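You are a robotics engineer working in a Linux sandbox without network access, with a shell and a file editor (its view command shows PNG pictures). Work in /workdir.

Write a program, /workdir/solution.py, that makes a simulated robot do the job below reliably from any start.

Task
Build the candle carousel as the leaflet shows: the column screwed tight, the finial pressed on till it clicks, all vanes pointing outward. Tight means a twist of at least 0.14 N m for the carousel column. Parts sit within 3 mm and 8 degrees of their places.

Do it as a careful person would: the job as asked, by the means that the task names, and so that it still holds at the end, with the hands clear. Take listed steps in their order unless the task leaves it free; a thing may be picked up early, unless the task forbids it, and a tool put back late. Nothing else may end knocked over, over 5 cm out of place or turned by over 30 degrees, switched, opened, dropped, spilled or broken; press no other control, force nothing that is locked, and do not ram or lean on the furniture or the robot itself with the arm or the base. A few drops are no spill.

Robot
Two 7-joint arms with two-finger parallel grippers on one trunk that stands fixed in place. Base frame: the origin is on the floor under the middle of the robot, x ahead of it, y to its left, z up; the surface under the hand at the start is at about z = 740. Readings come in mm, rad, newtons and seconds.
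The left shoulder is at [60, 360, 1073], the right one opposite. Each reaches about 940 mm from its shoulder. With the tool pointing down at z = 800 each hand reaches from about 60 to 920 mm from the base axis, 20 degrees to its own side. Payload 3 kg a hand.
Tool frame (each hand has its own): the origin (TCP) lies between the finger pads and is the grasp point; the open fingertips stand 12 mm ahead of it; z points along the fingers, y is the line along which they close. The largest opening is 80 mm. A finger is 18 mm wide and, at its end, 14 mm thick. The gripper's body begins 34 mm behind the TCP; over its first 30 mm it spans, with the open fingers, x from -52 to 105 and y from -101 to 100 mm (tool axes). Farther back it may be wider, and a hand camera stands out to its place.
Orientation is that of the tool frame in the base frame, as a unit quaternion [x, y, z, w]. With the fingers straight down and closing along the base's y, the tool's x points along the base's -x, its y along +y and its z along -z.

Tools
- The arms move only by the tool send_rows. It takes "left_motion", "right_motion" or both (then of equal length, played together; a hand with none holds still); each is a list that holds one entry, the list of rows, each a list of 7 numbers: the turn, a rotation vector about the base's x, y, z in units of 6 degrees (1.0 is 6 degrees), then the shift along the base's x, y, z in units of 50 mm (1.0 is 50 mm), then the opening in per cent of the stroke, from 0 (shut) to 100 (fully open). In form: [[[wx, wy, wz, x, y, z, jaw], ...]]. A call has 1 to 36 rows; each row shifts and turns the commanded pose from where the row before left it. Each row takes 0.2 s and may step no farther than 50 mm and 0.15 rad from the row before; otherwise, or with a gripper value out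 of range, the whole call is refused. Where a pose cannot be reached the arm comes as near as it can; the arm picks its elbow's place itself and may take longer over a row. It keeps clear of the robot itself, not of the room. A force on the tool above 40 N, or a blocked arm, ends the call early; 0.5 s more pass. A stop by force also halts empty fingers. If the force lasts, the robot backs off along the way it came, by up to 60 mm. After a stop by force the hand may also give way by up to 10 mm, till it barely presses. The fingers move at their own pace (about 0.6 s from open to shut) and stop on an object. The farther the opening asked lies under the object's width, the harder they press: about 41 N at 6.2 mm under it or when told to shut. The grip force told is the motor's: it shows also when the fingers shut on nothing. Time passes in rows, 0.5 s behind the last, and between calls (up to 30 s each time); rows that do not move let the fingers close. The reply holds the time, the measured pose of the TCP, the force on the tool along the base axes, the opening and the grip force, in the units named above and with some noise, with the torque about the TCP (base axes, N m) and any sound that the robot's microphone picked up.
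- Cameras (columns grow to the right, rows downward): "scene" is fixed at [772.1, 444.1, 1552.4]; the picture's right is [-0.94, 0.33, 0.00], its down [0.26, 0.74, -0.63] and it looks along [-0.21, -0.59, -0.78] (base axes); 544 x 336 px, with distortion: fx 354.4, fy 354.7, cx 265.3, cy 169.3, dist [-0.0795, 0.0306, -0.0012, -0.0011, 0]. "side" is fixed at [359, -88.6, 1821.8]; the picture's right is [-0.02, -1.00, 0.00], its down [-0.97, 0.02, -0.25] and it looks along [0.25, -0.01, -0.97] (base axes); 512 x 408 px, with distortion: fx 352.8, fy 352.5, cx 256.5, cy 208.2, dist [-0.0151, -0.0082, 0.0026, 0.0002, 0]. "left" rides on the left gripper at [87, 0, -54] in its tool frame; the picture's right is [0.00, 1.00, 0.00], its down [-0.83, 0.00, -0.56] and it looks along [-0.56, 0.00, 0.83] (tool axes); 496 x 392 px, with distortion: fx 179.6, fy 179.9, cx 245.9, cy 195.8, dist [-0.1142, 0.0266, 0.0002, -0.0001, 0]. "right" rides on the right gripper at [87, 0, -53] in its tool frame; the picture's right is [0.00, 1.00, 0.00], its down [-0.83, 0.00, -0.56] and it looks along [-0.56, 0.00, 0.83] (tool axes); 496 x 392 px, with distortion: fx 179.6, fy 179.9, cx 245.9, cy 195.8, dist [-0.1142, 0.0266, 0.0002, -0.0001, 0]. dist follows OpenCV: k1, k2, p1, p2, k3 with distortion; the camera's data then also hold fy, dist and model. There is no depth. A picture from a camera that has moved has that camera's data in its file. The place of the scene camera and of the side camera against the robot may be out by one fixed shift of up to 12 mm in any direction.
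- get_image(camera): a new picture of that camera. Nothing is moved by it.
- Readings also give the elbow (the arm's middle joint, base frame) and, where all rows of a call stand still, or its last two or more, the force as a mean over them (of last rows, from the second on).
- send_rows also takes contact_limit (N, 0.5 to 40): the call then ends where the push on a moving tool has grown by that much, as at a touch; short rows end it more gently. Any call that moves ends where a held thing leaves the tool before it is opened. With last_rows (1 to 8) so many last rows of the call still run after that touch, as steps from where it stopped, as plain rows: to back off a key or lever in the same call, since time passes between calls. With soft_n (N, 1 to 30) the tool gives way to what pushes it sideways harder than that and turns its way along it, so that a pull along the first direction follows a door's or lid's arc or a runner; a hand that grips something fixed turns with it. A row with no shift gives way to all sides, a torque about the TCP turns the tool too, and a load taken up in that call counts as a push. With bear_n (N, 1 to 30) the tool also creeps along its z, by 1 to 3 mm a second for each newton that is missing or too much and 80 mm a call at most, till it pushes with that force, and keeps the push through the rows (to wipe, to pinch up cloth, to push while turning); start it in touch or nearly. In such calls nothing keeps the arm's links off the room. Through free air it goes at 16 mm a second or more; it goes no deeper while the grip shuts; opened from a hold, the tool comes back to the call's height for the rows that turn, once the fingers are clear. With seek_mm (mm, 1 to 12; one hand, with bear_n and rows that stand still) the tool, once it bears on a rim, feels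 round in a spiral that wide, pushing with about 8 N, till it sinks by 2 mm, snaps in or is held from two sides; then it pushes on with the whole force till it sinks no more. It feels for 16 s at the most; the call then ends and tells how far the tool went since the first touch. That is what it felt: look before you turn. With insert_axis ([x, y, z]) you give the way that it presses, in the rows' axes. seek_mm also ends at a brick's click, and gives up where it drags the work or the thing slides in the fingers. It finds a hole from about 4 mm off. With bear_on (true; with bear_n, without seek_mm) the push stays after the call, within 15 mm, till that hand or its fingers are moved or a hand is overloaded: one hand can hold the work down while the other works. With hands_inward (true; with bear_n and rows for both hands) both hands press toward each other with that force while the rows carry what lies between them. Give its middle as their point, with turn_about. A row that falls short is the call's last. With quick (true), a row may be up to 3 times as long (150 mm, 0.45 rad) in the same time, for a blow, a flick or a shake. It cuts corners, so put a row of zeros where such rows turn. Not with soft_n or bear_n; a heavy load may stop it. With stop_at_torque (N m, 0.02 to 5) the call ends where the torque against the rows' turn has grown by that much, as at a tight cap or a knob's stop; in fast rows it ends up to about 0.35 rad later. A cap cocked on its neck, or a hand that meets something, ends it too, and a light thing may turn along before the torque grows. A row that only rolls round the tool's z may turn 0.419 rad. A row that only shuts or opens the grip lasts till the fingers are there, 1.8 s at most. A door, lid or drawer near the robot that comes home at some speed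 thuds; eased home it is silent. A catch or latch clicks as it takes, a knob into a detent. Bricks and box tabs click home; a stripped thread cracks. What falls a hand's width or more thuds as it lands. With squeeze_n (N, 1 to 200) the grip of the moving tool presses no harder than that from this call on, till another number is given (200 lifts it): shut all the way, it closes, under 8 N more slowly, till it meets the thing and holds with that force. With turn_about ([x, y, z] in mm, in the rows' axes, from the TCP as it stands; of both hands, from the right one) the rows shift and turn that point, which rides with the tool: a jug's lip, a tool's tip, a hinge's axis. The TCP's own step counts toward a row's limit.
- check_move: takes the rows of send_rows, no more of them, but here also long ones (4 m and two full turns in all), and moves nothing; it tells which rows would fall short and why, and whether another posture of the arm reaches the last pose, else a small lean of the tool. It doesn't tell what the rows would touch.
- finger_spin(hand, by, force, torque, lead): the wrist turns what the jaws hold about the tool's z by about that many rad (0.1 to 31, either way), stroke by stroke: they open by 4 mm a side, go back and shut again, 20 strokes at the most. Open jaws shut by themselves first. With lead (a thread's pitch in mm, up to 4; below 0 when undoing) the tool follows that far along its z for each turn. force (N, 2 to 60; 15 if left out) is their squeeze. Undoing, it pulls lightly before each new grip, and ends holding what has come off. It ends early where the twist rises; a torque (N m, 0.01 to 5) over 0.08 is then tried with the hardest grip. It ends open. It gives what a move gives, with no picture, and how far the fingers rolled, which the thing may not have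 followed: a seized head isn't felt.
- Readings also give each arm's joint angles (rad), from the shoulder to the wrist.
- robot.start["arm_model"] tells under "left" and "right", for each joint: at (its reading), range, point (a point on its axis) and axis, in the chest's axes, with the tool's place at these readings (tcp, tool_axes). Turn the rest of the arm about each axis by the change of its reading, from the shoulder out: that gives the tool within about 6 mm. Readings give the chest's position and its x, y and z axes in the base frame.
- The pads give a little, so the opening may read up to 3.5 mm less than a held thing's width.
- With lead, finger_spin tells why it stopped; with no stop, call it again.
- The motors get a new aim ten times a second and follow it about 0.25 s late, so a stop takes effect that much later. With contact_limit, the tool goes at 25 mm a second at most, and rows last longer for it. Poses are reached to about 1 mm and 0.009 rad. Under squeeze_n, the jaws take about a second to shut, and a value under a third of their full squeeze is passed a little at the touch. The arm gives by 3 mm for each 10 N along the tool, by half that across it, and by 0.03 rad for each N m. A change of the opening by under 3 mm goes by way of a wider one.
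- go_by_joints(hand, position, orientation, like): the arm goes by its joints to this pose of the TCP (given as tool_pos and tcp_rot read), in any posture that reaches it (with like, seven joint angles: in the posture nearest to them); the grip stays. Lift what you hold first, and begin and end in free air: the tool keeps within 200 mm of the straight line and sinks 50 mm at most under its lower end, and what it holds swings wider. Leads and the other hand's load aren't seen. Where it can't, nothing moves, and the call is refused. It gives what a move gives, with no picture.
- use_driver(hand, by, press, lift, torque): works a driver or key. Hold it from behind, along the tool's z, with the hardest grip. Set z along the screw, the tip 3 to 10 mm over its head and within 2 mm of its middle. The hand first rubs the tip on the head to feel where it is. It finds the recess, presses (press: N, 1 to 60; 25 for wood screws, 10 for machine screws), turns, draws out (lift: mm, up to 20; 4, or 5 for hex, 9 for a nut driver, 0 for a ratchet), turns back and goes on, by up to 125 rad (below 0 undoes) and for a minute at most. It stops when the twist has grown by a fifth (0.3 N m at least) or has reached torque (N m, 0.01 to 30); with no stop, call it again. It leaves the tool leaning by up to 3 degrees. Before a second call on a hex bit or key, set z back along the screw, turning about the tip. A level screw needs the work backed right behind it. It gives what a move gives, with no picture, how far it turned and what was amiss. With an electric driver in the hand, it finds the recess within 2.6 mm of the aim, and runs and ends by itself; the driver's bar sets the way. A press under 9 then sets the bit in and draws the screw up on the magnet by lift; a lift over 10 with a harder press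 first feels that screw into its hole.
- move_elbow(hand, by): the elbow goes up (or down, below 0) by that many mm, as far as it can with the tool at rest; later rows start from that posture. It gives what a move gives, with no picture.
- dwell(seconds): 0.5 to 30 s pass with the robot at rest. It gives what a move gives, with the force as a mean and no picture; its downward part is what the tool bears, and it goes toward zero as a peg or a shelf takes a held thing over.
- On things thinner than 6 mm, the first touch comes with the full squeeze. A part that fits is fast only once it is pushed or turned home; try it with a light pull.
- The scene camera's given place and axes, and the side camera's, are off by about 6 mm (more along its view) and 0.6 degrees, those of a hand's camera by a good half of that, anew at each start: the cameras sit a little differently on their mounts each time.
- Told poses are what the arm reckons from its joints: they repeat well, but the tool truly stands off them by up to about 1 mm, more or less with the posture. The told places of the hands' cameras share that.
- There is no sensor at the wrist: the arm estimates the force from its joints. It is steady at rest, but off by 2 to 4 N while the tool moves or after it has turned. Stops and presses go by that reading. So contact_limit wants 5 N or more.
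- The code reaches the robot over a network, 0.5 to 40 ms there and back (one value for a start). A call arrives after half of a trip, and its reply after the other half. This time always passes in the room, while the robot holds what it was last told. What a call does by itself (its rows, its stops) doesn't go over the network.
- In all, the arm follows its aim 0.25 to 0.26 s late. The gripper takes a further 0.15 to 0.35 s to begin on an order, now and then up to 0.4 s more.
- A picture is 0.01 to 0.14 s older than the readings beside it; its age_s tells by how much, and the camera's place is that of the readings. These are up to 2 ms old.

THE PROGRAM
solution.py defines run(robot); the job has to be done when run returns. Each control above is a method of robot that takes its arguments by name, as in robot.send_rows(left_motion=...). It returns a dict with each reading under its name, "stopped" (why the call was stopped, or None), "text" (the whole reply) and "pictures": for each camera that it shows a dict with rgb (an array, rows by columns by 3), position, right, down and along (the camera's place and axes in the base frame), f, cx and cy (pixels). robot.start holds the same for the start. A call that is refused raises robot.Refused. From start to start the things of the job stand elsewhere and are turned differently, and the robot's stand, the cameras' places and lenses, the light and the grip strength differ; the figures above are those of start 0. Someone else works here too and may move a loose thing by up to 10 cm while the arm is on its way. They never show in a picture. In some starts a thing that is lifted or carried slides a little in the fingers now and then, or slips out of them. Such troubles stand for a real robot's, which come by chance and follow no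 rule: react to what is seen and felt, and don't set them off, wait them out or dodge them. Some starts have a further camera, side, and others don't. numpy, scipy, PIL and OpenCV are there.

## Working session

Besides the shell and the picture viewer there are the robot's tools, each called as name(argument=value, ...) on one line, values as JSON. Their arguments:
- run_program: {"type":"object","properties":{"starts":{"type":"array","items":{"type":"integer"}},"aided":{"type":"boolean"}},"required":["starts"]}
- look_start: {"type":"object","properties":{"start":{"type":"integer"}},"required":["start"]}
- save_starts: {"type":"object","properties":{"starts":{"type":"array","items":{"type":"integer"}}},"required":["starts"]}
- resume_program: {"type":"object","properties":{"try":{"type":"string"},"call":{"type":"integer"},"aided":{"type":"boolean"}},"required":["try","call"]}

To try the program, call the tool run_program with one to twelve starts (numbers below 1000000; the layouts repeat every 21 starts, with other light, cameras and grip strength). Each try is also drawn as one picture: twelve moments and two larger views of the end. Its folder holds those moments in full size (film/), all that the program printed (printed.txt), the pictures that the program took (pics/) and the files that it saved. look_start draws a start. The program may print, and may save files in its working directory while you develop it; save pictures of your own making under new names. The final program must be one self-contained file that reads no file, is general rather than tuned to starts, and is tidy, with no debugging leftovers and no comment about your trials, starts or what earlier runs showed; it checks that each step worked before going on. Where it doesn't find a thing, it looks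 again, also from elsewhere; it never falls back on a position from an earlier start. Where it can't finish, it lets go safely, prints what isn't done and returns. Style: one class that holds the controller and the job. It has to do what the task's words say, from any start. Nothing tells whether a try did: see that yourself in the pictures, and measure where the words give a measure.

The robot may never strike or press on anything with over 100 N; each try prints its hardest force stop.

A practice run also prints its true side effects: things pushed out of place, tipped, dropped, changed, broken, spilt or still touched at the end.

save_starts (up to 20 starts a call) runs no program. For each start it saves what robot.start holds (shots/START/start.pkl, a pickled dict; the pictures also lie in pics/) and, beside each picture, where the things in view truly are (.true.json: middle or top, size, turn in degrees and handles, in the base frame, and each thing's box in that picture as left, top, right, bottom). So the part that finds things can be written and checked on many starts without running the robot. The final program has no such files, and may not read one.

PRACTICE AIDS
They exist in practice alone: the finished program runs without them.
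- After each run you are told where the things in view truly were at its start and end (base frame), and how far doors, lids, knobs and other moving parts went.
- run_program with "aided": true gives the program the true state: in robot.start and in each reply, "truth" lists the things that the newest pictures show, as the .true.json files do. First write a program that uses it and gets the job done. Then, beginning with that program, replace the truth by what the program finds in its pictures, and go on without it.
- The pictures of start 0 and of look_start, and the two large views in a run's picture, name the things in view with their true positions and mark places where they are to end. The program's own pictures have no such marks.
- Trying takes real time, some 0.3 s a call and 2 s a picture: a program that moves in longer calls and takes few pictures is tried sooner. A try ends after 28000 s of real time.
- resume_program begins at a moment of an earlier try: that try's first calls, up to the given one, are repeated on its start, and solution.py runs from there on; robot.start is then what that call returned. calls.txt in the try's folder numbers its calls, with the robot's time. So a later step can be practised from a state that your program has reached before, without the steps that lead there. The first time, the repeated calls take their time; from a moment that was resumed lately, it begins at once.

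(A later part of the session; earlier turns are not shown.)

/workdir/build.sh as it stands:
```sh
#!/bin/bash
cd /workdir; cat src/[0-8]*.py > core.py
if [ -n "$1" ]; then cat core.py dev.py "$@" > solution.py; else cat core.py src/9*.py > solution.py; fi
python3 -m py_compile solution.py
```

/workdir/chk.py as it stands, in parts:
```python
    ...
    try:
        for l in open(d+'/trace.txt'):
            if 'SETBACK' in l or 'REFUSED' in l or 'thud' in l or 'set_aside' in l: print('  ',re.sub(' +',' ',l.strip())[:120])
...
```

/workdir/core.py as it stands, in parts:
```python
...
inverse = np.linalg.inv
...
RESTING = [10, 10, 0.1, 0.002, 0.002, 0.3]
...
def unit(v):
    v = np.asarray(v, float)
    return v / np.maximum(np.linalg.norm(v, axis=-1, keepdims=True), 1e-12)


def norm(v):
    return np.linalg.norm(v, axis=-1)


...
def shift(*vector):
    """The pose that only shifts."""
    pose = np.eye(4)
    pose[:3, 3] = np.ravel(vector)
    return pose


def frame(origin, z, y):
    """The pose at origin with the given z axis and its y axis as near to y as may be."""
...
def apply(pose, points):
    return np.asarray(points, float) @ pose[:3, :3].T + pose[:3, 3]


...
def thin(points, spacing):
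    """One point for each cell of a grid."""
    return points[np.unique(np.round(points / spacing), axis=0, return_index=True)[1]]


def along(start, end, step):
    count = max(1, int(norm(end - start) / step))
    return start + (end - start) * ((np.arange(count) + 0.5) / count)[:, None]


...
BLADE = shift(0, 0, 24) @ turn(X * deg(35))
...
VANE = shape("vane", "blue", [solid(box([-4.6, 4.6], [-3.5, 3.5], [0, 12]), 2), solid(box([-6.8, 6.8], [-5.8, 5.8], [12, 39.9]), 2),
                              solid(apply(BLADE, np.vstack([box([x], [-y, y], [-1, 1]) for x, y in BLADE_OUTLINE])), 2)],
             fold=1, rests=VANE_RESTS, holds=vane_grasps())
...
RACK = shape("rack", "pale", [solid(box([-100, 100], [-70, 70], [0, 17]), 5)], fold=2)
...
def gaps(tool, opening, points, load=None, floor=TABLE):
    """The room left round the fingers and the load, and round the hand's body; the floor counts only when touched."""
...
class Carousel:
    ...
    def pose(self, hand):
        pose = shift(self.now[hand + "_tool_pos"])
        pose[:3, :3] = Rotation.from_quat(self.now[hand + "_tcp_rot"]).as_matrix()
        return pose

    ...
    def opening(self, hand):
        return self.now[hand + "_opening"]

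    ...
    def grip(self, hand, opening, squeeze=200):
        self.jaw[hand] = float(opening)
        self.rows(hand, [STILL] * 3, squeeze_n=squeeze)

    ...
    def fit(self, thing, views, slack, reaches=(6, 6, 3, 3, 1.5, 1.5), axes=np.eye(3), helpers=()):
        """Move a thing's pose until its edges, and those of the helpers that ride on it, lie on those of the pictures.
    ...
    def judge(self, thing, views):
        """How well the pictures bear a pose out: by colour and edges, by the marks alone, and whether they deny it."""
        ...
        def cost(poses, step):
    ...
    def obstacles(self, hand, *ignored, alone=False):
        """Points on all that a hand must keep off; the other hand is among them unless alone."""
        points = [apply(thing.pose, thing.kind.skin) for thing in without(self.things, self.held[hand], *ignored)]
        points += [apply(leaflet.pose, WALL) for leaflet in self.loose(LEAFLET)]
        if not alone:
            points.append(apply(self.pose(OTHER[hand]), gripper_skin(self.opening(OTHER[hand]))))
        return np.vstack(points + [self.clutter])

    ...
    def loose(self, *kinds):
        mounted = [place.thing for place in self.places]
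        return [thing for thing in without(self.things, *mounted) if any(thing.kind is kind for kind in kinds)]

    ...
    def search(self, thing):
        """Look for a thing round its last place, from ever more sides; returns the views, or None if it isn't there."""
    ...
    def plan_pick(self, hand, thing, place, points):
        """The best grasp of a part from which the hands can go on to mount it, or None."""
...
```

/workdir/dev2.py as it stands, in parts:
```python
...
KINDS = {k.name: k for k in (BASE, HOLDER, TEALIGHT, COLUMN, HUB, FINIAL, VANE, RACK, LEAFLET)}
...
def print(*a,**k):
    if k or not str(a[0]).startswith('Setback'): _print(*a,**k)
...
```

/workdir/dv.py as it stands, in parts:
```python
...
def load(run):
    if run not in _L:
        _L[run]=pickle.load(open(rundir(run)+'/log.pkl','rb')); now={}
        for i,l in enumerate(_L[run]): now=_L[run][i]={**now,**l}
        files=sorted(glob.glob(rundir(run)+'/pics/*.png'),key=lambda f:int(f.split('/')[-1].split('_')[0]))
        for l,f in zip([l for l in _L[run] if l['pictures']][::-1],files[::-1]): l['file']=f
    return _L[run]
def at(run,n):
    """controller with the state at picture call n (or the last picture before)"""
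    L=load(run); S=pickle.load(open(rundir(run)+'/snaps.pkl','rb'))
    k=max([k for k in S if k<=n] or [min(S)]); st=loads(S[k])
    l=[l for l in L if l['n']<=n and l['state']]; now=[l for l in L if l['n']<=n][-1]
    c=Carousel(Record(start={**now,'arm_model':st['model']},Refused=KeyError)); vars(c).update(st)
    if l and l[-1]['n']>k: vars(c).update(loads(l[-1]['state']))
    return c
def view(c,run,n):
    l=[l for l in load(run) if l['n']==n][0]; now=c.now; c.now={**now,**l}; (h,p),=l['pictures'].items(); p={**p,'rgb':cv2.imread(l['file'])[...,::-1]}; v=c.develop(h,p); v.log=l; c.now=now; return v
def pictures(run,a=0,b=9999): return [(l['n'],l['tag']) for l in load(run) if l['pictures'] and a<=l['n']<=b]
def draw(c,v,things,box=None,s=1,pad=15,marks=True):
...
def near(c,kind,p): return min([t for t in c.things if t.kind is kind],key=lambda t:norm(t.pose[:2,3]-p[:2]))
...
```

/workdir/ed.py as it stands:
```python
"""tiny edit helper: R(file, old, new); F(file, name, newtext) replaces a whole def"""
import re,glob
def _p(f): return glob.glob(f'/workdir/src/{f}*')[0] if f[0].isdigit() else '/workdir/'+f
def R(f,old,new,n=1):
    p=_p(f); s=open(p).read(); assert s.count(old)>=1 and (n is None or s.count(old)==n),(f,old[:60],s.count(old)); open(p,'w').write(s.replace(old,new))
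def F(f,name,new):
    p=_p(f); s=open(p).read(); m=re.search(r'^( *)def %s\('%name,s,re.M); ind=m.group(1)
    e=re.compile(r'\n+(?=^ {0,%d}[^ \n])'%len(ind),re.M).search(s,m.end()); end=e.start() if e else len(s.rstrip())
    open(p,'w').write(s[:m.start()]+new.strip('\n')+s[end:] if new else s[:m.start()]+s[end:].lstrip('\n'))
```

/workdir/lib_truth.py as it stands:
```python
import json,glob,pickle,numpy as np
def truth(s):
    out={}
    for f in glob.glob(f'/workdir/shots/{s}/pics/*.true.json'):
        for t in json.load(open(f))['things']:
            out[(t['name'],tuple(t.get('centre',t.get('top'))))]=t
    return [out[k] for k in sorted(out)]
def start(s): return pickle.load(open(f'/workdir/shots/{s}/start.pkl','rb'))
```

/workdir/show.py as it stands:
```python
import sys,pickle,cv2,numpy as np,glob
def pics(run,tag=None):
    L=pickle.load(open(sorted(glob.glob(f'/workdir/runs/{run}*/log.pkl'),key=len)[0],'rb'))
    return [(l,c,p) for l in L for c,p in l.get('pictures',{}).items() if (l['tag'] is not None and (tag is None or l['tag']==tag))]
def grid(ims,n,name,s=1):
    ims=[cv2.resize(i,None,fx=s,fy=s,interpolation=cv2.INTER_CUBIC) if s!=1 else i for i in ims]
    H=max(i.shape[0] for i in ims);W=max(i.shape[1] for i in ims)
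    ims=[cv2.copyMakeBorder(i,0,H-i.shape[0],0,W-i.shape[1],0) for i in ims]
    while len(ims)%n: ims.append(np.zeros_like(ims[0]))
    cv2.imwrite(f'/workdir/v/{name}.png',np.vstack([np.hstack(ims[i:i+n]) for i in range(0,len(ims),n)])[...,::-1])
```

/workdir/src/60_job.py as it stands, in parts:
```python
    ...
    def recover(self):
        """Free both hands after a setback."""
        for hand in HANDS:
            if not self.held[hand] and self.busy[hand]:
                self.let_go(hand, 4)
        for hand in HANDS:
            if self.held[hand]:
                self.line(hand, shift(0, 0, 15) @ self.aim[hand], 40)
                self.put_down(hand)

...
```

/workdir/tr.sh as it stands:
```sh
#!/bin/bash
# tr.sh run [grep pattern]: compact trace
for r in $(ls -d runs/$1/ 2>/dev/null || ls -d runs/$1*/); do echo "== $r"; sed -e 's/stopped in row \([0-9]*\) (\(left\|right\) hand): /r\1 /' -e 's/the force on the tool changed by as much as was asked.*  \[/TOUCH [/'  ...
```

```bash
cd /workdir && ./tr.sh 028_start46 . 150 | awk '($1>=255 && $1<=291) || ($1>=436 && $1<=470)' | grep -v "settled\|locate base"; for s in 40 41 42 43 44 45 47 48 49 50 51; do ./tr.sh 028_start$s . 150 | awk '/screw/{p=1} /confirm/{if(p)exit} p' | awk '/rolled 0.3/{n++; last=$0; next} /rolled/{m++} END{print m, n, last}'; done
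```

```text
 261 360 ! send_rows r8 the torque grew by the amount asked; the commanded pose is [686.9 -198.8 879. ] F [-1.4, -0.8, -0.6]
 261 360 rolled 4.5 z 879.0 -0.7 F -0.6 tz -0.49 [(758.0, -90.0), (839.0, 79.0)]
 274 373 ! send_rows r9 the torque grew by the amount asked; the commanded pose is [686.7 -199.4 879.1] F [-0.2, 1.1, 0.5]
 274 373 rolled 4.6 z 879.1 -0.5 F 0.5 tz -0.46 [(758.0, -90.0), (838.0, -29.0)]
 282 383 ! send_rows r10 the torque grew by the amount asked; the commanded pose is [686.8 -199.6 878.1] F [-1.0, -1.4, -2.6]
 282 383 rolled 4.6 z 878.1 -0.5 F -2.6 tz -0.31 [(758.0, -90.0), (838.0, -150.0)]
 291 393 ! send_rows r9 the torque grew by the amount asked; the commanded pose is [686.5 -199.4 878.4] F [0.2, -0.7, 0.1]
 291 393 rolled 4.5 z 878.4 -0.3 F 0.1 tz -0.37 [(758.0, -90.0), (838.0, 107.0)]
 437 534 rolled 0.3 z 870.5 +0.0 F 3.4 tz -1.07 [(758.0, -93.0), (835.0, -35.0)]
 439 536 rolled 0.3 z 870.5 +0.0 F 2.3 tz -1.23 [(758.0, -93.0), (835.0, -35.0)]
 441 537 rolled 0.3 z 870.6 +0.1 F 2.8 tz -1.22 [(758.0, -93.0), (835.0, -35.0)]
 443 539 rolled 0.3 z 870.5 -0.1 F 3.2 tz -1.54 [(758.0, -93.0), (835.0, -35.0)]
 445 541 rolled 0.3 z 870.6 +0.1 F 0.6 tz -1.49 [(758.0, -93.0), (835.0, -35.0)]
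 447 542 rolled 0.3 z 870.7 +0.1 F 0.7 tz -1.77 [(758.0, -93.0), (835.0, -35.0)]
 449 544 rolled 0.3 z 870.7 +0.0 F 1.2 tz -1.86 [(758.0, -93.0), (835.0, -35.0)]
 451 546 rolled 0.3 z 870.7 +0.0 F 2.3 tz -1.97 [(758.0, -93.0), (835.0, -35.0)]
 460 556 rolled 0.3 z 875.0 -1.6 F 5.1 tz -0.32 [(758.0, -94.0), (835.0, -35.0)]
 462 558 rolled 0.3 z 873.9 -1.1 F 2.2 tz -0.16 [(758.0, -94.0), (835.0, -35.0)]
6 22  350 459 rolled 0.3 z 873.8 -1.4 F 3.9 tz -0.02 [(758.0, -90.0), (835.0, -23.0)]
5 23  365 489 rolled 0.3 z 874.3 -2.1 F 8.3 tz -0.04 [(758.0, -89.0), (835.0, -23.0)]
5 24  364 471 rolled 0.3 z 874.3 -1.2 F 6.2 tz -0.44 [(758.0, -90.0), (835.0, -17.0)]
6 23  388 495 rolled 0.3 z 873.6 -1.0 F 5.3 tz -0.16 [(758.0, -93.0), (835.0, -125.0)]
6 21  338 432 rolled 0.3 z 874.7 -2.1 F 7.5 tz -0.22 [(758.0, -88.0), (835.0, 109.0)]
7 24  522 613 rolled 0.3 z 875.6 -1.0 F 6.5 tz -0.32 [(758.0, -95.0), (835.0, -135.0)]
6 23  368 483 rolled 0.3 z 874.0 -1.3 F 6.5 tz -0.30 [(758.0, -91.0), (835.0, -117.0)]
5 24  349 444 rolled 0.3 z 873.5 -1.2 F 4.4 tz -0.13 [(758.0, 172.0), (835.0, -125.0)]
6 22  379 520 rolled 0.3 z 874.2 -2.3 F 6.4 tz -0.19 [(758.0, -97.0), (835.0, 134.0)]
5 26  357 485 rolled 0.3 z 875.4 -0.9 F 6.9 tz -0.27 [(758.0, 168.0), (835.0, 176.0)]
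5 24  366 439 rolled 0.3 z 873.8 -2.1 F 7.8 tz -0.16 [(758.0, -89.0), (835.0, -26.0)]
```

```bash
cd /workdir && sed -i 's/for _ in range(12):\n            self.grip(hand, 0, squeeze=30)/X/' src/60_job.py && python3 - <<'E'
from ed import *
R('60','''        for _ in range(12):
            self.grip(hand, 0, squeeze=30)''','''        for _ in range(20):
            self.grip(hand, 0, squeeze=30)''')
E
cat > a.py <<'E'
from dv import *
import re
for d in sorted(glob.glob('runs/028_*')):
    run=d.split('/')[-1]; L=load(run); T=open(d+'/trace.txt').read().split('\n')
    for i,l in enumerate(T):
        if 'take' in l and 'array' in l:
            n=int(l.split()[0]); hand=l.split()[3]
            g=[x for x in L if x['n']>n and x['args'].get('squeeze_n')==7]
            if not g: continue
            g=g[0]; k=L.index(g) if False else [j for j,x in enumerate(L) if x is g][0]
            c=at(run,g['n']-1); tool=c.pose(hand); t=near(c,VANE,tool[:3,3]); h=inverse(t.pose)@tool
            out=[x for x in T[i+1:i+12] if 'SETBACK' in x or 'put_down' in x][:1]
            print(run[9:],n,l.split('(array')[1][1:].replace(' ',''),'close',h[:3,1].round(2),'up %.2f'%tool[2,1],'tilt %.2f'%t.pose[2,2],'op',g[hand+'_opening'],L[k+1][hand+'_opening'],re.sub(r'^ *\d+ +\d+ +','',out[0])[:24] if out else '')
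E
python3 a.py
```

```text
40 16 [31.,-9.,10.]),75,80)4.2 close [-0.79 -0.05  0.61] up -0.05 tilt 0.00 op 13.4 13.1 put_down right
40 32 [1.,0.,32.]),12,25)4.0 close [0.24 0.03 0.97] up 0.00 tilt 0.00 op 11.8 11.8 put_down right
40 711 [54.,-11.,19.]),7,17)3.0 close [ 0.08  0.42 -0.9 ] up -0.40 tilt -0.00 op 1.9 1.6 put_down right
40 808 [2.,-9.,20.]),40,52)2.1 close [ 0.   -0.01 -1.  ] up 0.01 tilt 0.00 op 39.7 39.4 put_down left
41 16 [-0.,-10.,20.]),40,54)2.2 close [-0.92  0.4  -0.05] up -0.05 tilt 1.00 op 39.6 39.3 put_down right
42 17 [2.,-9.,20.]),40,53)1.7 close [-0.23  0.97  0.01] up 0.02 tilt 1.00 op 39.9 39.3 put_down right
42 36 [27.,-6.,40.]),69,80)2.6 close [-0.72 -0.12 -0.68] up 0.03 tilt 0.00 op 13.9 13.5 put_down right
42 52 [1.,-0.,30.]),12,26)3.9 close [-0.15 -0.15 -0.98] up 0.00 tilt 0.02 op 11.9 11.6 put_down right
43 16 [8.,-11.,37.]),31,45)2.8 close [0.28 0.13 0.95] up -0.09 tilt 0.00 op 13.8 13.5 put_down right
43 32 [43.,5.,26.]),15,29)3.6 close [ 0.49  0.14 -0.86] up -0.08 tilt 0.00 op 1.8 1.6 put_down right
43 48 [31.,-9.,12.]),75,80)2.7 close [ 0.72  0.01 -0.69] up 0.08 tilt 0.00 op 14.0 13.3 put_down right
44 16 [-3.,-10.,20.]),40,50)2.5 close [-0.58 -0.07  0.81] up 0.00 tilt -0.00 op 39.5 39.2 put_down right
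45 24 [-1.,-0.,32.]),12,25)3.8 close [ 0.01 -1.    0.  ] up 0.00 tilt 1.00 op 11.7 11.7 put_down right
45 42 [-0.,-9.,20.]),41,54)1.5 close [-0.97 -0.24 -0.03] up -0.01 tilt 1.00 op 40.2 39.6 put_down left
46 16 [25.,-12.,9.]),66,79)3.7 close [-0.63 -0.77 -0.11] up -0.10 tilt 1.00 op 12.2 0.0 SETBACK the grip on the 
46 31 [39.,-9.,20.]),10,23)5.0 close [-0.79  0.6   0.12] up 0.12 tilt 1.00 op 1.9 1.5 put_down right
46 923 [27.,-11.,20.]),19,30)9.5 close [ 0.43  0.18 -0.89] up -0.11 tilt -0.01 op 1.9 1.5 put_down right
47 20 [0.,-10.,38.]),16,27)3.0 close [-0.94 -0.15 -0.32] up 0.03 tilt -0.00 op 13.9 13.6 put_down right
47 36 [1.,-10.,19.]),41,54)4.8 close [-0.64 -0.12 -0.76] up 0.04 tilt 0.00 op 40.3 40.0 put_down right
47 784 [46.,-15.,16.]),9,21)4.0 close [ 0.17  0.31 -0.94] up -0.29 tilt 0.01 op 1.4 1.4 put_down right
48 21 [11.,-12.,38.]),35,48)2.8 close [ 0.81  0.2  -0.56] up -0.10 tilt 0.00 op 13.7 13.2 put_down right
48 958 [-0.,-4.,43.]),14,27)4.7 close [1.   0.02 0.03] up 0.03 tilt 0.71 op 13.7 13.4 put_down right
49 20 [30.,-8.,40.]),75,80)5.7 close [-0.13 -0.98 -0.17] up -0.17 tilt 1.00 op 0.0 0.0 SETBACK the grip on the 
49 40 [44.,-13.,19.]),8,21)3.5 close [ 0.95 -0.24  0.2 ] up 0.20 tilt 1.00 op 3.6 1.4 put_down right
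50 20 [2.,-9.,20.]),40,51)1.9 close [ 0.68  0.08 -0.73] up 0.00 tilt 0.00 op 39.5 39.3 put_down right
50 902 [-1.,-11.,3.]),15,26)5.7 close [-0.98 -0.12  0.17] up -0.00 tilt -0.01 op 13.5 12.7 put_down right
50 928 [30.,-3.,40.]),75,80)4.7 close [ 1.   -0.03  0.02] up 0.07 tilt 0.71 op 0.0 0.0 SETBACK the grip on the 
50 948 [53.,-8.,21.]),13,19)7.5 close [ 0.15 -0.15  0.98] up 0.17 tilt 0.00 op 1.8 1.8 put_down right
50 1049 [22.,-4.,41.]),58,68)5.2 close [-1.    0.01 -0.02] up -0.06 tilt 0.75 op 11.7 0.0 SETBACK the grip on the 
50 1070 [31.,-13.,11.]),75,80)3.2 close [1.   0.02 0.  ] up 0.10 tilt 0.03 op 0.0 0.0 SETBACK the grip on the 
50 1088 [10.,-11.,40.]),35,47)1.9 close [-1.   -0.02 -0.02] up -0.10 tilt -0.01 op 13.5 13.0 put_down right
51 17 [30.,-11.,37.]),74,80)2.4 close [-0.75 -0.2  -0.63] up 0.11 tilt 0.00 op 13.4 13.1 put_down right
51 33 [2.,-9.,20.]),40,52)3.0 close [-0.8  -0.11  0.6 ] up 0.01 tilt 0.00 op 39.7 39.0 put_down right
51 787 [30.,-11.,34.]),75,80)2.0 close [-1. -0.  0.] up -0.13 tilt -0.01 op 62.7 22.7 put_down right
```

```bash
cd /workdir && python3 - <<'E'
from ed import *
R('06','''# Where a vane can be pinched: a face's frame, its half sides, by how many degrees its normal may be missed, and a cost.
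PINCHES = [(frame(26 * Z, Y, Z), (6.8, 14), 20, 0), (frame(35 * Z, X, Z), (5.8, 5), 40, 0),
           (frame(10 * Z, X, Z), (4.5, 10), 40, 0.3), (frame(20 * Z, Z, Y), (5.5, 4.5), 25, 0),
           (BLADE @ shift(46 * X), (16, 12), 55, 0.3), (BLADE @ shift(22 * X), (8, 7), 55, 0.6)]''',
'''# Where a vane can be pinched: a slab's frame, half sides and thickness, the degrees by which it may be askew, and a cost.
PINCHES = [(frame(26 * Z, Y, Z), (6.8, 14), 12, 20, 0), (frame(35 * Z, X, Z), (5.8, 5), 14, 40, 0),
           (frame(10 * Z, X, Z), (4.5, 10), 14, 40, 0.3), (frame(20 * Z, Z, Y), (5.5, 4.5), 40, 25, 0),
           (BLADE @ shift(46 * X), (16, 12), 2, 55, 0.3), (BLADE @ shift(22 * X), (8, 7), 2, 55, 0.6)]''')
R('06','face, half, limit, cost = PINCHES[pinch]','face, half, thickness, limit, cost = PINCHES[pinch]')
R('06','cost=cost + norm(miss) / 15 + 8 / overlap + (7 - play) / 4))','cost=cost + norm(miss) / 15 + 8 / overlap + (7 - play) / 4 + ((width - thickness) / 22) ** 2))')
E
./tr.sh 028_start48 . 150 | awk '($1>=422 && $1<=600)' | grep -v "settled" | head -90
```

```text
 423 538 -> vane[461 120 750] 2 0.86 err [0.4 -0.1 -0.9] tilt 90/90
 424 542 take right vane[720 -246 751] ('ends', 0, 1, 0)3.0
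 427 547 locate vane 1 0.86/0.86 moved [0.7 -0.8 -0. ] err [0.2 -0.5 -0.4] tilt 90/90
 431 552 locate vane 2 0.84/0.82 moved [-0.1 0.1 -0.2] err [0.1 -0.4 -0.6] tilt 90/90
 433 553 locate vane 3 0.85/0.85 moved [-0.2 0.2 -0.3] err [-0.1 -0.2 -1. ] tilt 90/90
 435 555 locate vane 4 0.86/0.85 moved [-0.3 0.2 -0.3] err [-0.4 -0. -1.3] tilt 90/90
 437 556 locate vane 1 0.87/0.87 moved [-0.3 0.2 -0. ] err [-0.7 0.2 -1.3] tilt 89/90
 441 560 locate vane 2 0.86/0.85 moved [-0.2 -0.2 -0. ] err [-0.8 0. -1.3] tilt 90/90
 443 562 locate vane 3 0.86/0.86 moved [-0.1 0. -0. ] err [-0.9 0. -1.4] tilt 90/90
 445 563 locate vane 4 0.86/0.87 moved [-0. -0. -0.] err [-0.9 0. -1.4] tilt 90/90
 446 565 SETBACK the fingers don't get round the vane
 449 568 mount vane
 449 568 search vane[719 -246 750]
 453 573 -> vane[720 -246 750] 2 0.82 err [-0.2 0.3 -1.3] tilt 89/90
 453 573 take right vane[720 -246 750] ('ends', 1, 1, 0)3.9
 456 579 locate vane 1 0.87/0.87 moved [-0.1 -0.3 -0. ] err [-0.3 -0. -1.3] tilt 89/90
 460 584 locate vane 2 0.86/0.84 moved [-0.1 0. 0. ] err [-0.5 -0. -1.3] tilt 90/90
 462 586 locate vane 3 0.85/0.84 moved [-0.1 0.1 -0. ] err [-0.6 0. -1.3] tilt 90/90
 464 587 locate vane 4 0.85/0.83 moved [-0.1 0. -0. ] err [-0.6 0.1 -1.3] tilt 90/90
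 466 588 locate vane 1 0.86/0.86 moved [-0. 0.1 -0. ] err [-0.7 0.2 -1.3] tilt 89/90
 470 593 locate vane 2 0.86/0.86 moved [-0. 0. -0.1] err [-0.7 0.2 -1.4] tilt 89/90
 472 595 locate vane 3 0.86/0.86 moved [-0.1 0. -0. ] err [-0.7 0.3 -1.4] tilt 90/90
 474 596 locate vane 4 0.87/0.87 moved [-0. 0. -0.] err [-0.8 0.3 -1.5] tilt 90/90
 475 598 SETBACK the fingers don't get round the vane
 478 601 mount vane
 478 601 search vane[719 -246 750]
 483 609 -> vane[720 -246 750] 2 0.89 err [-0.3 0. -1.4] tilt 89/90
 483 609 take right vane[720 -246 750] ('ends', 1, 1, 0)4.0
 487 617 locate vane 1 0.87/0.87 moved [-0.2 0.3 -0. ] err [-0.6 0.4 -1.4] tilt 89/90
 491 622 locate vane 2 0.85/0.83 moved [-0.2 -0.2 -0. ] err [-0.8 0.2 -1.4] tilt 90/90
 493 624 locate vane 3 0.86/0.88 moved [-0.1 -0. -0. ] err [-0.9 0.2 -1.4] tilt 90/90
 495 625 locate vane 4 0.86/0.86 moved [-0. -0. -0.] err [-0.9 0.2 -1.4] tilt 90/90
 497 626 locate vane 1 0.84/0.84 moved [0.3 0.1 -0. ] err [-0.6 0.2 -1.5] tilt 89/90
 501 631 locate vane 2 0.84/0.84 moved [-0.1 -0. -0. ] err [-0.7 0.2 -1.5] tilt 90/90
 503 632 locate vane 3 0.84/0.84 moved [-0. -0.1 -0. ] err [-0.8 0.1 -1.5] tilt 90/90
 505 634 locate vane 4 0.85/0.87 moved [-0. -0. -0.] err [-0.8 0.1 -1.5] tilt 90/90
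 506 635 SETBACK the fingers don't get round the vane
 509 639 survey
 525 663 vane[719 -246 751] 0.88 vane[566 -617 751] 0.75 vane[554 -415 751] 0.82 vane[462 120 751] 0.87 vane[716 -522 751] 0.53 vane[781 -438 751] 0.5
 525 663 mount vane
 525 663 search vane[716 -522 751]
 529 678 -> vane[715 -523 760] 2 T 0.84 err [-0.6 -0.2 -0.9] tilt 90/90
 529 678 search vane[781 -438 751]
 533 689 -> vane[780 -435 757] 2 T 0.86 err [-0.7 0.5 -1.3] tilt 43/43
 533 689 take right vane[719 -246 751] ('ends', 0, 1, 0)3.4
 536 699 locate vane 1 0.87/0.87 moved [0.7 -0.8 -0.1] err [0.2 -0.4 -0.4] tilt 90/90
 540 704 locate vane 2 0.86/0.84 moved [-0.2 0. -0.2] err [-0. -0.4 -0.6] tilt 90/90
 542 705 locate vane 3 0.87/0.88 moved [-0.2 0.1 -0.2] err [-0.3 -0.2 -0.8] tilt 90/90
 544 707 locate vane 4 0.87/0.86 moved [-0.2 0.1 -0.2] err [-0.4 -0.1 -1. ] tilt 90/90
 546 708 locate vane 1 0.86/0.86 moved [0.3 0.1 -0. ] err [-0.2 -0. -1. ] tilt 90/90
 550 713 locate vane 2 0.86/0.85 moved [-0.2 -0.1 -0.1] err [-0.4 -0.1 -1.1] tilt 90/90
 552 714 locate vane 3 0.86/0.87 moved [-0.1 0. -0.2] err [-0.5 -0.1 -1.3] tilt 90/90
 554 716 locate vane 4 0.86/0.86 moved [-0.1 0.1 -0.1] err [-0.6 -0. -1.4] tilt 90/90
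 555 717 SETBACK the fingers don't get round the vane
 557 720 mount vane
 557 720 search vane[719 -246 750]
 561 727 -> vane[720 -246 750] 2 0.88 err [-0.4 0. -1.4] tilt 89/90
 561 727 take right vane[720 -246 750] ('ends', 2, 1, 0)3.8
 565 737 locate vane 1 0.88/0.88 moved [-0.3 0.4 -0. ] err [-0.7 0.4 -1.4] tilt 89/90
 569 741 locate vane 2 0.84/0.78 moved [-0.2 -0.2 -0. ] err [-0.9 0.2 -1.4] tilt 90/90
 571 744 pass_on right blade
 574 752 hold right 0.82 op 39.2 off [1. -0. 0.8] [0. 0.1 -0.2] err [0.1 0.5 0.3] tilt 90/90
 574 752 take left vane[572 156 839] ('blade', 0.0, 1, 0)2.2
 581 760 locate vane 3 0.89/0.83 moved [0.6 -0.4 0.2] err [0.6 0.1 -0.3] tilt 90/90
 585 764 locate vane 4 0.90/0.93 moved [-0. -0.1 0.1] err [0.6 0.1 -0.3] tilt 90/90
 588 769 pass_on left top
 591 778 hold left 0.70 op 1.5 off [-0.4 0.1 -0.3] [-0.1 -0.3 -0. ] err [-0.1 0.1 0.5] tilt 53/53
 591 778 take right vane[457 260 914] ('top', 0.0, 1, 0)1.7
 598 785 locate vane 3 0.88/0.82 moved [0.3 0. -0.6] err [0.1 -0.1 -0.1] tilt 52/53
```

```bash
cd /workdir && cat > a.py <<'E'
from dv import *
run='028_start48'
L=load(run)
for r in L:
    if 427<=r['n']<=446 or 565<=r['n']<=571:
        m=r['args'].get('right_motion')
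        print(r['n'],r['control'],{k:v for k,v in r['args'].items() if 'motion' not in k and k not in('like','orientation')},m and (np.sum(m[0],0)[3:6]*50).round(1),r['right_tool_pos'],r['right_ft_force'],r['right_opening'],(r['stopped'] or '')[:30],[(x['centre'],x['yaw']) for x in r.get('truth',[]) if x['name']=='blue vane' and abs(x['centre'][0]-720)+abs(x['centre'][1]+246)<30] if r['pictures'] else '')
c=at(run,435); t=near(c,VANE,np.array([720,-246])); print(t.pose, c.pose('right'), c.now['right_joint angles'])
print([(x.kind.name,apply(x.pose,x.kind.middle).round()) for x in c.things if norm(x.pose[:2,3]-t.pose[:2,3])<200])
E
python3 a.py
```

```text
427 get_image {'camera': 'right'} None [743.8, -264.3, 810.0] [-3.6, 4.8, 6.4] 53.8  [([720.0, -246.0, 751.0], 142.0)]
428 send_rows {} [ 0.4 -0.7 -9.9] [744.2, -265.2, 799.5] [-3.0, 5.0, 7.6] 53.8  
429 send_rows {'contact_limit': 7} [  0.1  -0.2 -41. ] [743.7, -264.8, 769.3] [0.0, -0.5, 0.5] 53.8 stopped in row 9 (right hand): 
430 send_rows {'contact_limit': 7} [  0.3  -0.3 -14.3] [743.9, -264.7, 769.3] [0.5, 1.0, 0.1] 53.8 stopped in row 4 (right hand): 
431 get_image {'camera': 'right'} None [743.9, -264.7, 769.3] [0.5, 1.0, 0.1] 53.8  [([720.0, -246.0, 751.0], 142.0)]
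432 send_rows {'contact_limit': 7} [  0.1  -0.4 -14.7] [744.1, -264.8, 769.5] [-0.2, -1.3, 0.6] 53.8 stopped in row 4 (right hand): 
433 get_image {'camera': 'right'} None [744.1, -264.8, 769.5] [-0.2, -1.3, 0.6] 53.8  [([720.0, -246.0, 751.0], 142.0)]
434 send_rows {'contact_limit': 7} [ -0.3  -0.  -15.3] [744.1, -264.6, 769.3] [0.3, 0.1, -0.8] 53.8 stopped in row 4 (right hand): 
435 get_image {'camera': 'right'} None [744.1, -264.6, 769.3] [0.3, 0.1, -0.8] 53.8  [([720.0, -246.0, 751.0], 142.0)]
436 send_rows {} [ 0.1  0.3 55. ] [743.2, -264.7, 824.1] [1.2, 0.4, -2.0] 53.8  
437 get_image {'camera': 'right'} None [743.2, -264.7, 824.1] [1.2, 0.4, -2.0] 53.8  [([720.0, -246.0, 751.0], 142.0)]
438 send_rows {} [ -0.5   0.2 -25.4] [743.7, -264.6, 799.6] [1.2, 0.5, -1.2] 53.8  
439 send_rows {'contact_limit': 7} [ -0.3  -0.2 -41. ] [743.4, -264.8, 769.7] [-1.9, 0.1, 0.6] 53.8 stopped in row 8 (right hand): 
440 send_rows {'contact_limit': 7} [ -0.1   0.5 -15.8] [743.5, -264.5, 769.5] [0.0, 0.0, 0.4] 53.8 stopped in row 4 (right hand): 
441 get_image {'camera': 'right'} None [743.5, -264.5, 769.5] [0.0, 0.0, 0.4] 53.8  [([720.0, -246.0, 751.0], 142.0)]
442 send_rows {'contact_limit': 7} [ -0.4  -0.1 -15.8] [743.3, -264.4, 769.6] [0.5, -0.1, 0.5] 53.8 stopped in row 4 (right hand): 
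443 get_image {'camera': 'right'} None [743.3, -264.4, 769.6] [0.5, -0.1, 0.5] 53.8  [([720.0, -246.0, 751.0], 142.0)]
444 send_rows {'contact_limit': 7} [ -0.3  -0.1 -15.9] [743.7, -264.4, 769.5] [1.0, -0.2, 0.7] 53.8 stopped in row 4 (right hand): 
445 get_image {'camera': 'right'} None [743.7, -264.4, 769.5] [1.0, -0.2, 0.7] 53.8  [([720.0, -246.0, 751.0], 142.0)]
446 send_rows {} [ 0.3  0.2 55. ] [743.2, -264.2, 823.9] [-1.0, -0.6, 1.3] 53.8  
565 get_image {'camera': 'right'} None [744.1, -263.7, 810.2] [-0.3, -0.8, -1.0] 45.6  [([720.0, -246.0, 751.0], 142.0)]
566 send_rows {} [-0.9  0.2 -9.8] [743.9, -264.0, 801.2] [0.5, 0.5, 0.7] 45.6  
567 send_rows {'contact_limit': 7} [ -0.3  -0.2 -41. ] [743.7, -263.8, 759.7] [-1.5, -0.2, 0.1] 45.6  
568 send_rows {'contact_limit': 7} [-0. -0. -4.] [743.7, -264.0, 755.5] [0.7, 0.3, 0.2] 45.6  
569 get_image {'camera': 'right'} None [743.7, -264.0, 755.5] [0.7, 0.3, 0.2] 45.6  [([720.0, -246.0, 751.0], 142.0)]
570 send_rows {'squeeze_n': 200} [0. 0. 0.] [743.7, -264.0, 755.6] [0.4, 0.1, 0.2] 39.2  
571 send_rows {'contact_limit': 15} [ 0.  0. 25.] [743.6, -263.9, 779.8] [-0.2, -0.1, -1.1] 39.2  
[[  -0.78   -0.1    -0.61  756.08]
 [   0.61    0.08   -0.79 -249.02]
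 [   0.13   -0.99    0.    746.19]
 [   0.      0.      0.      1.  ]] [[   0.78   -0.62   -0.    744.1 ]
 [  -0.62   -0.78   -0.01 -264.6 ]
 [   0.      0.01   -1.    769.3 ]
 [   0.      0.      0.      1.  ]] [0.101, 0.857, 0.042, 1.587, -0.058, 0.702, -2.3]
[('leaflet', array([ 937., -153.,  870.])), ('rack', array([ 727., -398.,  748.])), ('holder', array([ 629., -117.,  766.])), ('holder', array([ 568., -196.,  765.])), ('tealight', array([ 568., -197.,  779.])), ('tealight', array([ 629., -117.,  780.])), ('vane', array([ 720., -246.,  750.])), ('vane', array([ 779., -431.,  756.]))]
```

```bash
cd /workdir && cat > a.py <<'E'
from dv import *
run='028_start48'
ims=[]
for n in (427,431):
    c=at(run,n); v=view(c,run,n); t=near(c,VANE,np.array([720,-246])); r=c.loose(RACK)[0]
    ims.append(draw(c,v,[t,r],None,1.5))
print(r.pose,r.score,gaps(c.pose('right')@shift(0,0,14),53.8,apply(r.pose,RACK.skin)))
for n,tag in pictures(run,0,17):
    v=view(c,run,n); p=r.pose.copy(); s0=c.judge(r,[v]).score; c.fit(r,[v],RESTING); print(n,round(s0,2),(r.pose-p)[:2,3],round(c.judge(r,[v]).score,2)); r.pose=p
grid(ims,2,'a')
E
python3 a.py
```

```text
[[   0.01    1.     -0.    727.07]
 [  -1.      0.01   -0.   -398.3 ]
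 [  -0.      0.      1.    739.99]
 [   0.      0.      0.      1.  ]] 0.79051125 (np.float64(-0.10505708466905617), np.float64(29.224543580193085))
3 0.66 [ 2.08 -1.39] 0.81
5 0.0 [0. 0.] 0.0
8 0.82 [-0.02  0.47] 0.81
10 0.92 [-0.12 -0.52] 0.92
12 0.84 [-0.9   0.06] 0.83
14 0.85 [-1.   0.3] 0.87
16 0.8 [0.34 2.66] 0.84
```

View /workdir/v/a.png

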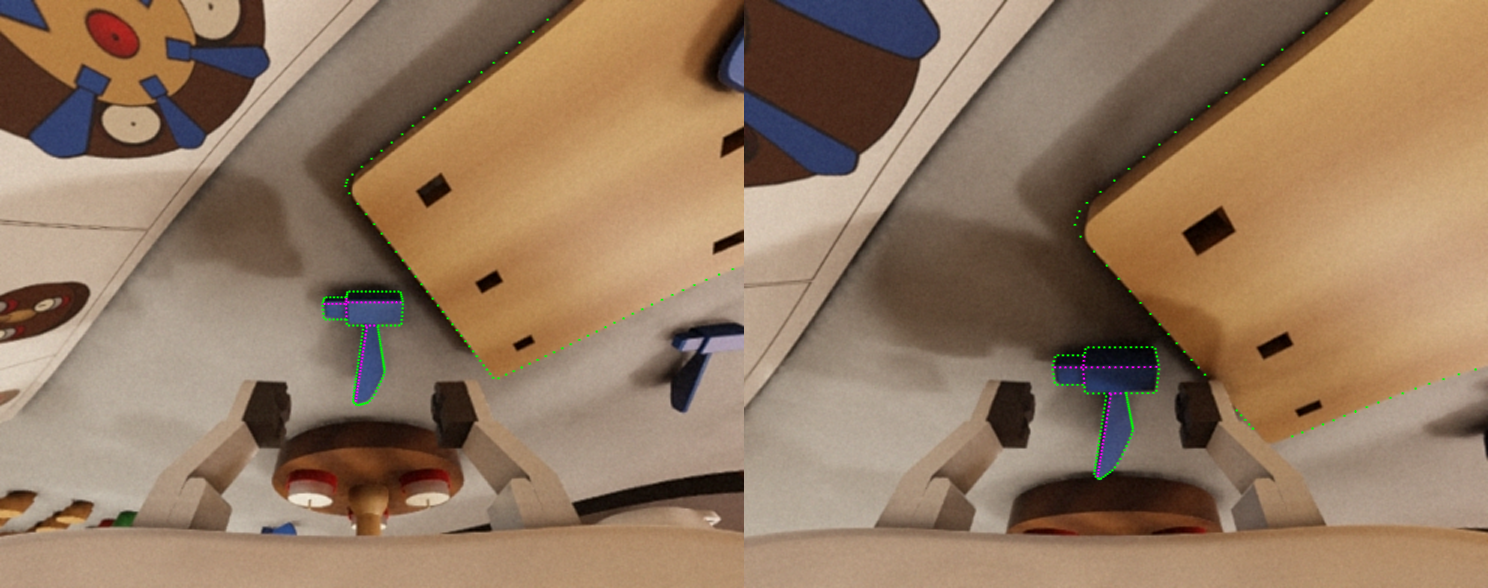

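```bash
cd /workdir && python3 - <<'E'
from ed import *
F('06','solid','''
def solid(corners, step=2.5):
    """A convex solid: its planes, edges as (point, tangent, two normals), and points on its skin, densest on its rims."""
    hull = ConvexHull(corners)
    normals, edges, skin, rims = hull.equations[:, :3], [], [corners], []
    for face, (triangle, neighbours) in enumerate(zip(hull.simplices, hull.neighbors)):
        for k, neighbour in enumerate(neighbours):
            start, end = corners[np.delete(triangle, k)]
            flatness = normals[face] @ normals[neighbour]
            if neighbour > face and flatness < 0.9999:
                edges += [(point, unit(end - start), normals[face], normals[neighbour])
                          for point in along(start, end, step)]
            if neighbour > face and flatness < 0.6:
                rims.append(along(start, end, max(2.5, 0.4 * step)))
        a, b, c = corners[triangle]
        skin += [along(point, c, step) for point in along(a, b, step)]
    edges, middle = np.array(edges), (corners.min(0) + corners.max(0)) / 2
    return Record(corners=corners, planes=thin(hull.equations, 1e-3), edges=edges, middle=middle,
                  radius=norm(corners - middle).max(), skin=np.vstack([thin(np.vstack([edges[:, 0], *skin]), 1.4 * step), *rims]))
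''')
R('30','cost += 0.25 * max(0, 4 - fingers)','cost += 0.35 * max(0, 4 - fingers)')
E
./build.sh; cat > a.py <<'E'
from dv import *
run='028_start48'
c=at(run,431); r=c.loose(RACK)[0]
print(gaps(c.pose('right')@shift(0,0,14),53.8,apply(r.pose,RACK.skin)),{k.name:len(k.skin) for k in KINDS.values()})
c=at(run,423);  t=near(c,VANE,np.array([720,-246])); o=c.plan_pick('right',t,None,c.obstacles('right',alone=True)); print(o.grasp.family,o.grasp.opening,o.total)
E
python3 a.py; ./tr.sh 028_start45 . 150 | awk '($1>=195 && $1<=345)' | grep -v "settled" | head -75
```

```text
(np.float64(-2.963435000306731), np.float64(29.201910344018643)) {'base': 1824, 'holder': 499, 'tealight': 631, 'column': 1361, 'hub': 1652, 'finial': 343, 'vane': 859, 'rack': 1882, 'leaflet': 7041}
 196 271 pressed True short [0.6 -0.8 7.3] z 768.8 F [0.1, 1.0, -1.9]
 197 271 hold left 0.94 op 36.9 off [0.1 0. 0.8] [-0. -1.5 -0. ] err [1.8 -1.1 -0.1] tilt 2/0
 199 273 hold left 0.91 op 36.9 off [0.1 0. 0.8] [-0.1 -1.4 -0. ] err [1.2 -0.6 -0.2] tilt 2/0
 203 276 pressed True short [0.3 -0.3 6.9] z 768.3 F [0.7, 0.3, 1.6]
 204 276 hold left 0.90 op 36.9 off [0.1 0. 0.8] [-0.1 -1.4 -0. ] err [1.7 -0.4 -0.2] tilt 0/2
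 206 278 hold left 0.90 op 36.9 off [0.1 0.1 0.9] [-0.1 -1.4 -0. ] err [1.3 -1.5 0.2] tilt 0/2
 208 280 pressed True short [0.6 -0. 7. ] z 768.5 F [-0.2, 0.1, 0.3]
 209 280 hold left 0.90 op 36.9 off [0.1 0.1 0.9] [-0.1 -1.4 -0. ] err [1.1 -1.3 -0. ] tilt 0/1
 211 281 hold left 0.88 op 36.9 off [0.1 0.1 0.9] [-0.1 -1.4 -0. ] err [1.1 -1.1 0.2] tilt 0/1
 215 285 pressed True short [0. 0.2 7.2] z 768.7 F [-0.9, -1.1, 0.3]
 216 285 hold left 0.92 op 36.9 off [0.1 0.1 0.9] [-0.2 -1.4 -0. ] err [1.9 -1.2 0.2] tilt 0/1
 218 286 hold left 0.90 op 36.9 off [0.1 0.1 0.9] [-0.2 -1.4 -0. ] err [1.9 -1.4 -0.1] tilt 0/1
 222 290 pressed True short [0.7 -0.4 6.9] z 768.4 F [1.8, 0.9, 0.3]
 223 290 hold left 0.92 op 36.9 off [0.1 0.1 0.9] [-0.2 -1.4 -0. ] err [1.7 -0.8 -0.1] tilt 0/1
 225 291 hold left 0.89 op 36.9 off [0.1 0.1 0.9] [-0.2 -1.4 -0. ] err [1.2 -1.4 -0.2] tilt 0/1
 232 295 hold left 0.65 op 36.9 off [0.2 0.1 0.9] [-0.2 -1.4 -0. ] err [1.8 -0.7 0.5] tilt 0/2
 232 295 locate holder 3 0.72/0.62 moved [-0.9 0.3 0. ] err [0.7 -1.1 0. ] tilt 0/0
 237 302 pressed True short [0.3 -0.6 7.3] z 768.8 F [0.4, -0.3, 1.3]
 238 302 hold left 0.91 op 36.9 off [0.1 0.1 0.9] [-0.2 -1.4 -0. ] err [1.3 -0.8 0.3] tilt 0/2
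 240 302 hold left 0.87 op 36.9 off [0.1 0.1 0.9] [-0.2 -1.4 -0. ] err [1. -0.7 0.3] tilt 0/2
 242 305 pressed True short [0.1 -0.3 7.1] z 768.6 F [-2.7, 0.8, 1.4]
 243 305 hold left 0.92 op 36.9 off [0.1 0.1 0.9] [-0.2 -1.4 -0. ] err [1.4 -0.8 0.1] tilt 1/1
 245 306 hold left 0.89 op 36.9 off [0.1 0.1 0.9] [-0.3 -1.4 -0. ] err [1.8 -1.5 -0. ] tilt 1/1
 248 310 pressed True short [0.9 -0.8 6.9] z 768.5 F [0.8, -2.3, -0.2]
 249 310 hold left 0.93 op 36.9 off [0.1 0.1 0.9] [-0.3 -1.4 -0. ] err [1.8 -1. -0. ] tilt 0/1
 251 311 hold left 0.89 op 36.9 off [0.1 0.1 0.9] [-0.3 -1.4 -0. ] err [1.7 -1.2 -0.1] tilt 0/1
 254 314 pressed True short [1.2 -0.4 7.1] z 768.6 F [-0.1, 0.6, 1.7]
 255 314 hold left 0.92 op 36.9 off [0.1 0. 0.9] [-0.3 -1.4 -0. ] err [1.3 -0.6 0.1] tilt 0/1
 257 315 hold left 0.89 op 36.9 off [0.1 0.1 0.9] [-0.3 -1.4 -0. ] err [1.6 -1.5 -0.1] tilt 0/1
 259 318 pressed True short [-0.8 0.1 11.9] z 773.4 F [0.8, 1.8, 1.5]
 260 318 hold left 0.92 op 36.9 off [0.1 0.1 0.9] [-0.3 -1.5 -0. ] err [2. -0.6 -0.1] tilt 0/1
 262 318 hold left 0.87 op 36.9 off [0.2 0.1 0.9] [-0.3 -1.5 -0. ] err [2. -1.4 0.2] tilt 0/1
 269 322 hold left 0.67 op 36.9 off [0.2 0.1 0.9] [-0.3 -1.5 -0. ] err [1.9 -1.4 0.3] tilt 0/1
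 269 322 locate holder 3 0.72/0.60 moved [-0.2 0.4 0. ] err [0.6 -0.7 0. ] tilt 0/0
 273 328 pressed True short [-0. 0.1 7.1] z 768.6 F [0.6, -1.3, 0.5]
 274 328 hold left 0.91 op 36.9 off [0.2 0.1 0.9] [-0.3 -1.5 -0. ] err [1.3 -1.4 0.1] tilt 0/1
 276 329 hold left 0.89 op 36.9 off [0.2 0.1 0.9] [-0.3 -1.6 -0. ] err [1.4 -1.5 0.6] tilt 0/1
 278 331 pressed True short [0.6 -0.4 7. ] z 768.6 F [0.3, 1.2, 2.8]
 279 331 hold left 0.92 op 36.9 off [0.1 0.1 0.9] [-0.3 -1.6 -0. ] err [1.2 -0.9 0.1] tilt 0/1
 281 332 hold left 0.90 op 36.9 off [0.2 0.1 0.9] [-0.3 -1.6 -0. ] err [1.2 -1.5 0.2] tilt 0/1
 284 336 pressed True short [0.1 -0.9 7.1] z 768.7 F [1.5, 0.8, 0.3]
 285 336 hold left 0.92 op 36.9 off [0.1 0.1 0.8] [-0.3 -1.6 -0. ] err [1.2 -1.6 0.1] tilt 0/1
 287 337 hold left 0.91 op 36.9 off [0.2 0.1 0.9] [-0.3 -1.7 -0. ] err [1. -1.4 0. ] tilt 0/1
 291 341 pressed True short [0.6 -0.4 7.3] z 768.9 F [-0.2, 0.5, 0.9]
 292 341 hold left 0.93 op 36.9 off [0.1 0.1 0.8] [-0.3 -1.7 -0. ] err [1.6 -1.4 0.3] tilt 0/1
 294 342 hold left 0.90 op 36.9 off [0.2 0.1 0.9] [-0.3 -1.7 -0. ] err [1.8 -0.9 0.2] tilt 0/1
 296 344 pressed True short [0. 0.3 11.8] z 773.4 F [1.2, -0.3, 0.8]
 297 344 hold left 0.93 op 36.9 off [0.2 0.1 0.9] [-0.3 -1.7 -0. ] err [2. -0.6 -0.1] tilt 0/1
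 299 345 hold left 0.90 op 36.9 off [0.2 0.1 0.9] [-0.3 -1.7 -0. ] err [1.4 -1.3 0.5] tilt 0/1
 300 346 SETBACK the tealight doesn't go into its place
 301 347 put_down left
 306 356 mount tealight
 306 356 search tealight[410 119 758]
 311 365 -> tealight[410 120 758] 2 0.94 err [0.5 0.2 0.5] tilt 0/0
 311 365 take left tealight[627 105 758] ('top', 0.0, 1, 0)0.7
 314 370 locate tealight 1 0.81/0.81 moved [-1. -0. -0.] err [-0.7 -0.2 0.5] tilt 0/0
 318 374 locate tealight 2 0.65/0.50 moved [-0.2 -0.1 -0. ] err [-0.9 -0.4 0.4] tilt 0/0
 320 377 insert left tealight
 328 384 hold left 0.71 op 37.2 off [0.9 -0. 0.3] [-0. -1.8 -0. ] err [-0.5 -0.4 0.4] tilt 1/0
 328 384 locate holder 3 0.83/0.85 moved [-0.4 0.5 0. ] err [0.2 -0.2 0.1] tilt 0/0
 333 390 pressed True short [0.4 -0.5 6.5] z 768.1 F [0.0, -0.4, 1.1]
 334 390 hold left 0.75 op 37.2 off [0.9 -0.1 0.3] [-0. -1.8 -0. ] err [-0.4 0.2 0.6] tilt 0/2
 336 392 hold left 0.75 op 37.2 off [1. -0.1 0.3] [-0. -1.8 -0. ] err [-0.3 -0.3 -0.1] tilt 0/2
 339 396 pressed True short [0.2 -0.6 6.4] z 768.0 F [-0.2, 0.1, 2.1]
 340 396 hold left 0.76 op 37.2 off [1. -0.1 0.3] [-0. -1.8 -0. ] err [-1. -0.5 0.5] tilt 0/2
 341 398 pressed True short [0.2 -0.6 8. ] z 767.9 F [-0.2, 0.1, 0.7]
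 342 398 hold left 0.78 op 37.2 off [1. -0.1 0.3] [-0. -1.8 -0. ] err [-0.9 -0.5 0.4] tilt 0/2
 342 398 confirm left tealightTraceback (most recent call last):
  File "/workdir/a.py", line 5, in <module>
    c=at(run,423);  t=near(c,VANE,np.array([720,-246])); o=c.plan_pick('right',t,None,c.obstacles('right',alone=True)); print(o.grasp.family,o.grasp.opening,o.total)
                                                                                                                              ^^^^^^^
AttributeError: 'NoneType' object has no attribute 'grasp'
```

```bash
cd /workdir && cat > a.py <<'E'
import glob,re,collections,numpy as np
H=collections.defaultdict(list)
seat={'holder':760,'tealight':762,'column':764,'hub':881,'finial':917,'vane':883}
for d in sorted(glob.glob('runs/02[238]_*')):
    try: T=open(d+'/trace.txt').read().split('\n')
    except: continue
    kind=None; cur=[]
    for l in T:
        m=re.search(r'insert \w+ (\w+)',l)
        if m: kind=m.group(1); cur=[]
        m=re.search(r'pressed (\w+) short.* z ([\d.]+)',l)
        if m and kind: cur.append(float(m.group(2))-seat[kind])
        if kind and cur and re.search('confirm|screw|index_hub|SETBACK',l):
            ok='SETBACK' not in l
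            H[kind,'miss']+=cur[:-1] if ok else cur
            if ok: H[kind,'ok'].append(cur[-1])
            kind=None
for k in sorted(H):
    c=collections.Counter(np.round(np.array(H[k])*2)/2)
    print(k,' '.join('%g:%d'%x for x in sorted(c.items())))
E
python3 a.py
```

```text
('column', 'miss') 
('column', 'ok') 2:1 2.5:1 4.5:6 5:21 5.5:5 6.5:1
('finial', 'miss') 
('finial', 'ok') -1.5:3 -1:5 -0.5:20 0:6 0.5:1
('holder', 'miss') 2.5:1 3:1 3.5:1 4:1 6.5:15 9:1 10.5:1 11.5:1 12:1 15:1 19.5:2 20.5:1 21.5:3 22:1 22.5:3
('holder', 'ok') -1:2 -0.5:11 -0:76 0.5:14 1:2 1.5:3
('hub', 'miss') 5:1 7:1 15.5:1 21:1 21.5:1 23:1 23.5:9
('hub', 'ok') -1:2 -0.5:18 -0:12 0.5:3
('tealight', 'miss') 5:2 5.5:3 6:3 6.5:10 7:4 11.5:2 12.5:6 13:3 15:1 16.5:3 17:4 17.5:2 18:1
('tealight', 'ok') -0:1 3:2 3.5:9 4:22 4.5:32 5:28 5.5:9 6:4 7:1
('vane', 'miss') 1.5:1 7.5:1 8:3 8.5:6 9:16 9.5:9 10:9 10.5:2 11:3 11.5:3 12:6 12.5:1
('vane', 'ok') -2.5:4 -2:12 -1.5:31 -1:79 -0.5:34 -0:29 0.5:13 1.5:3 2:2
```

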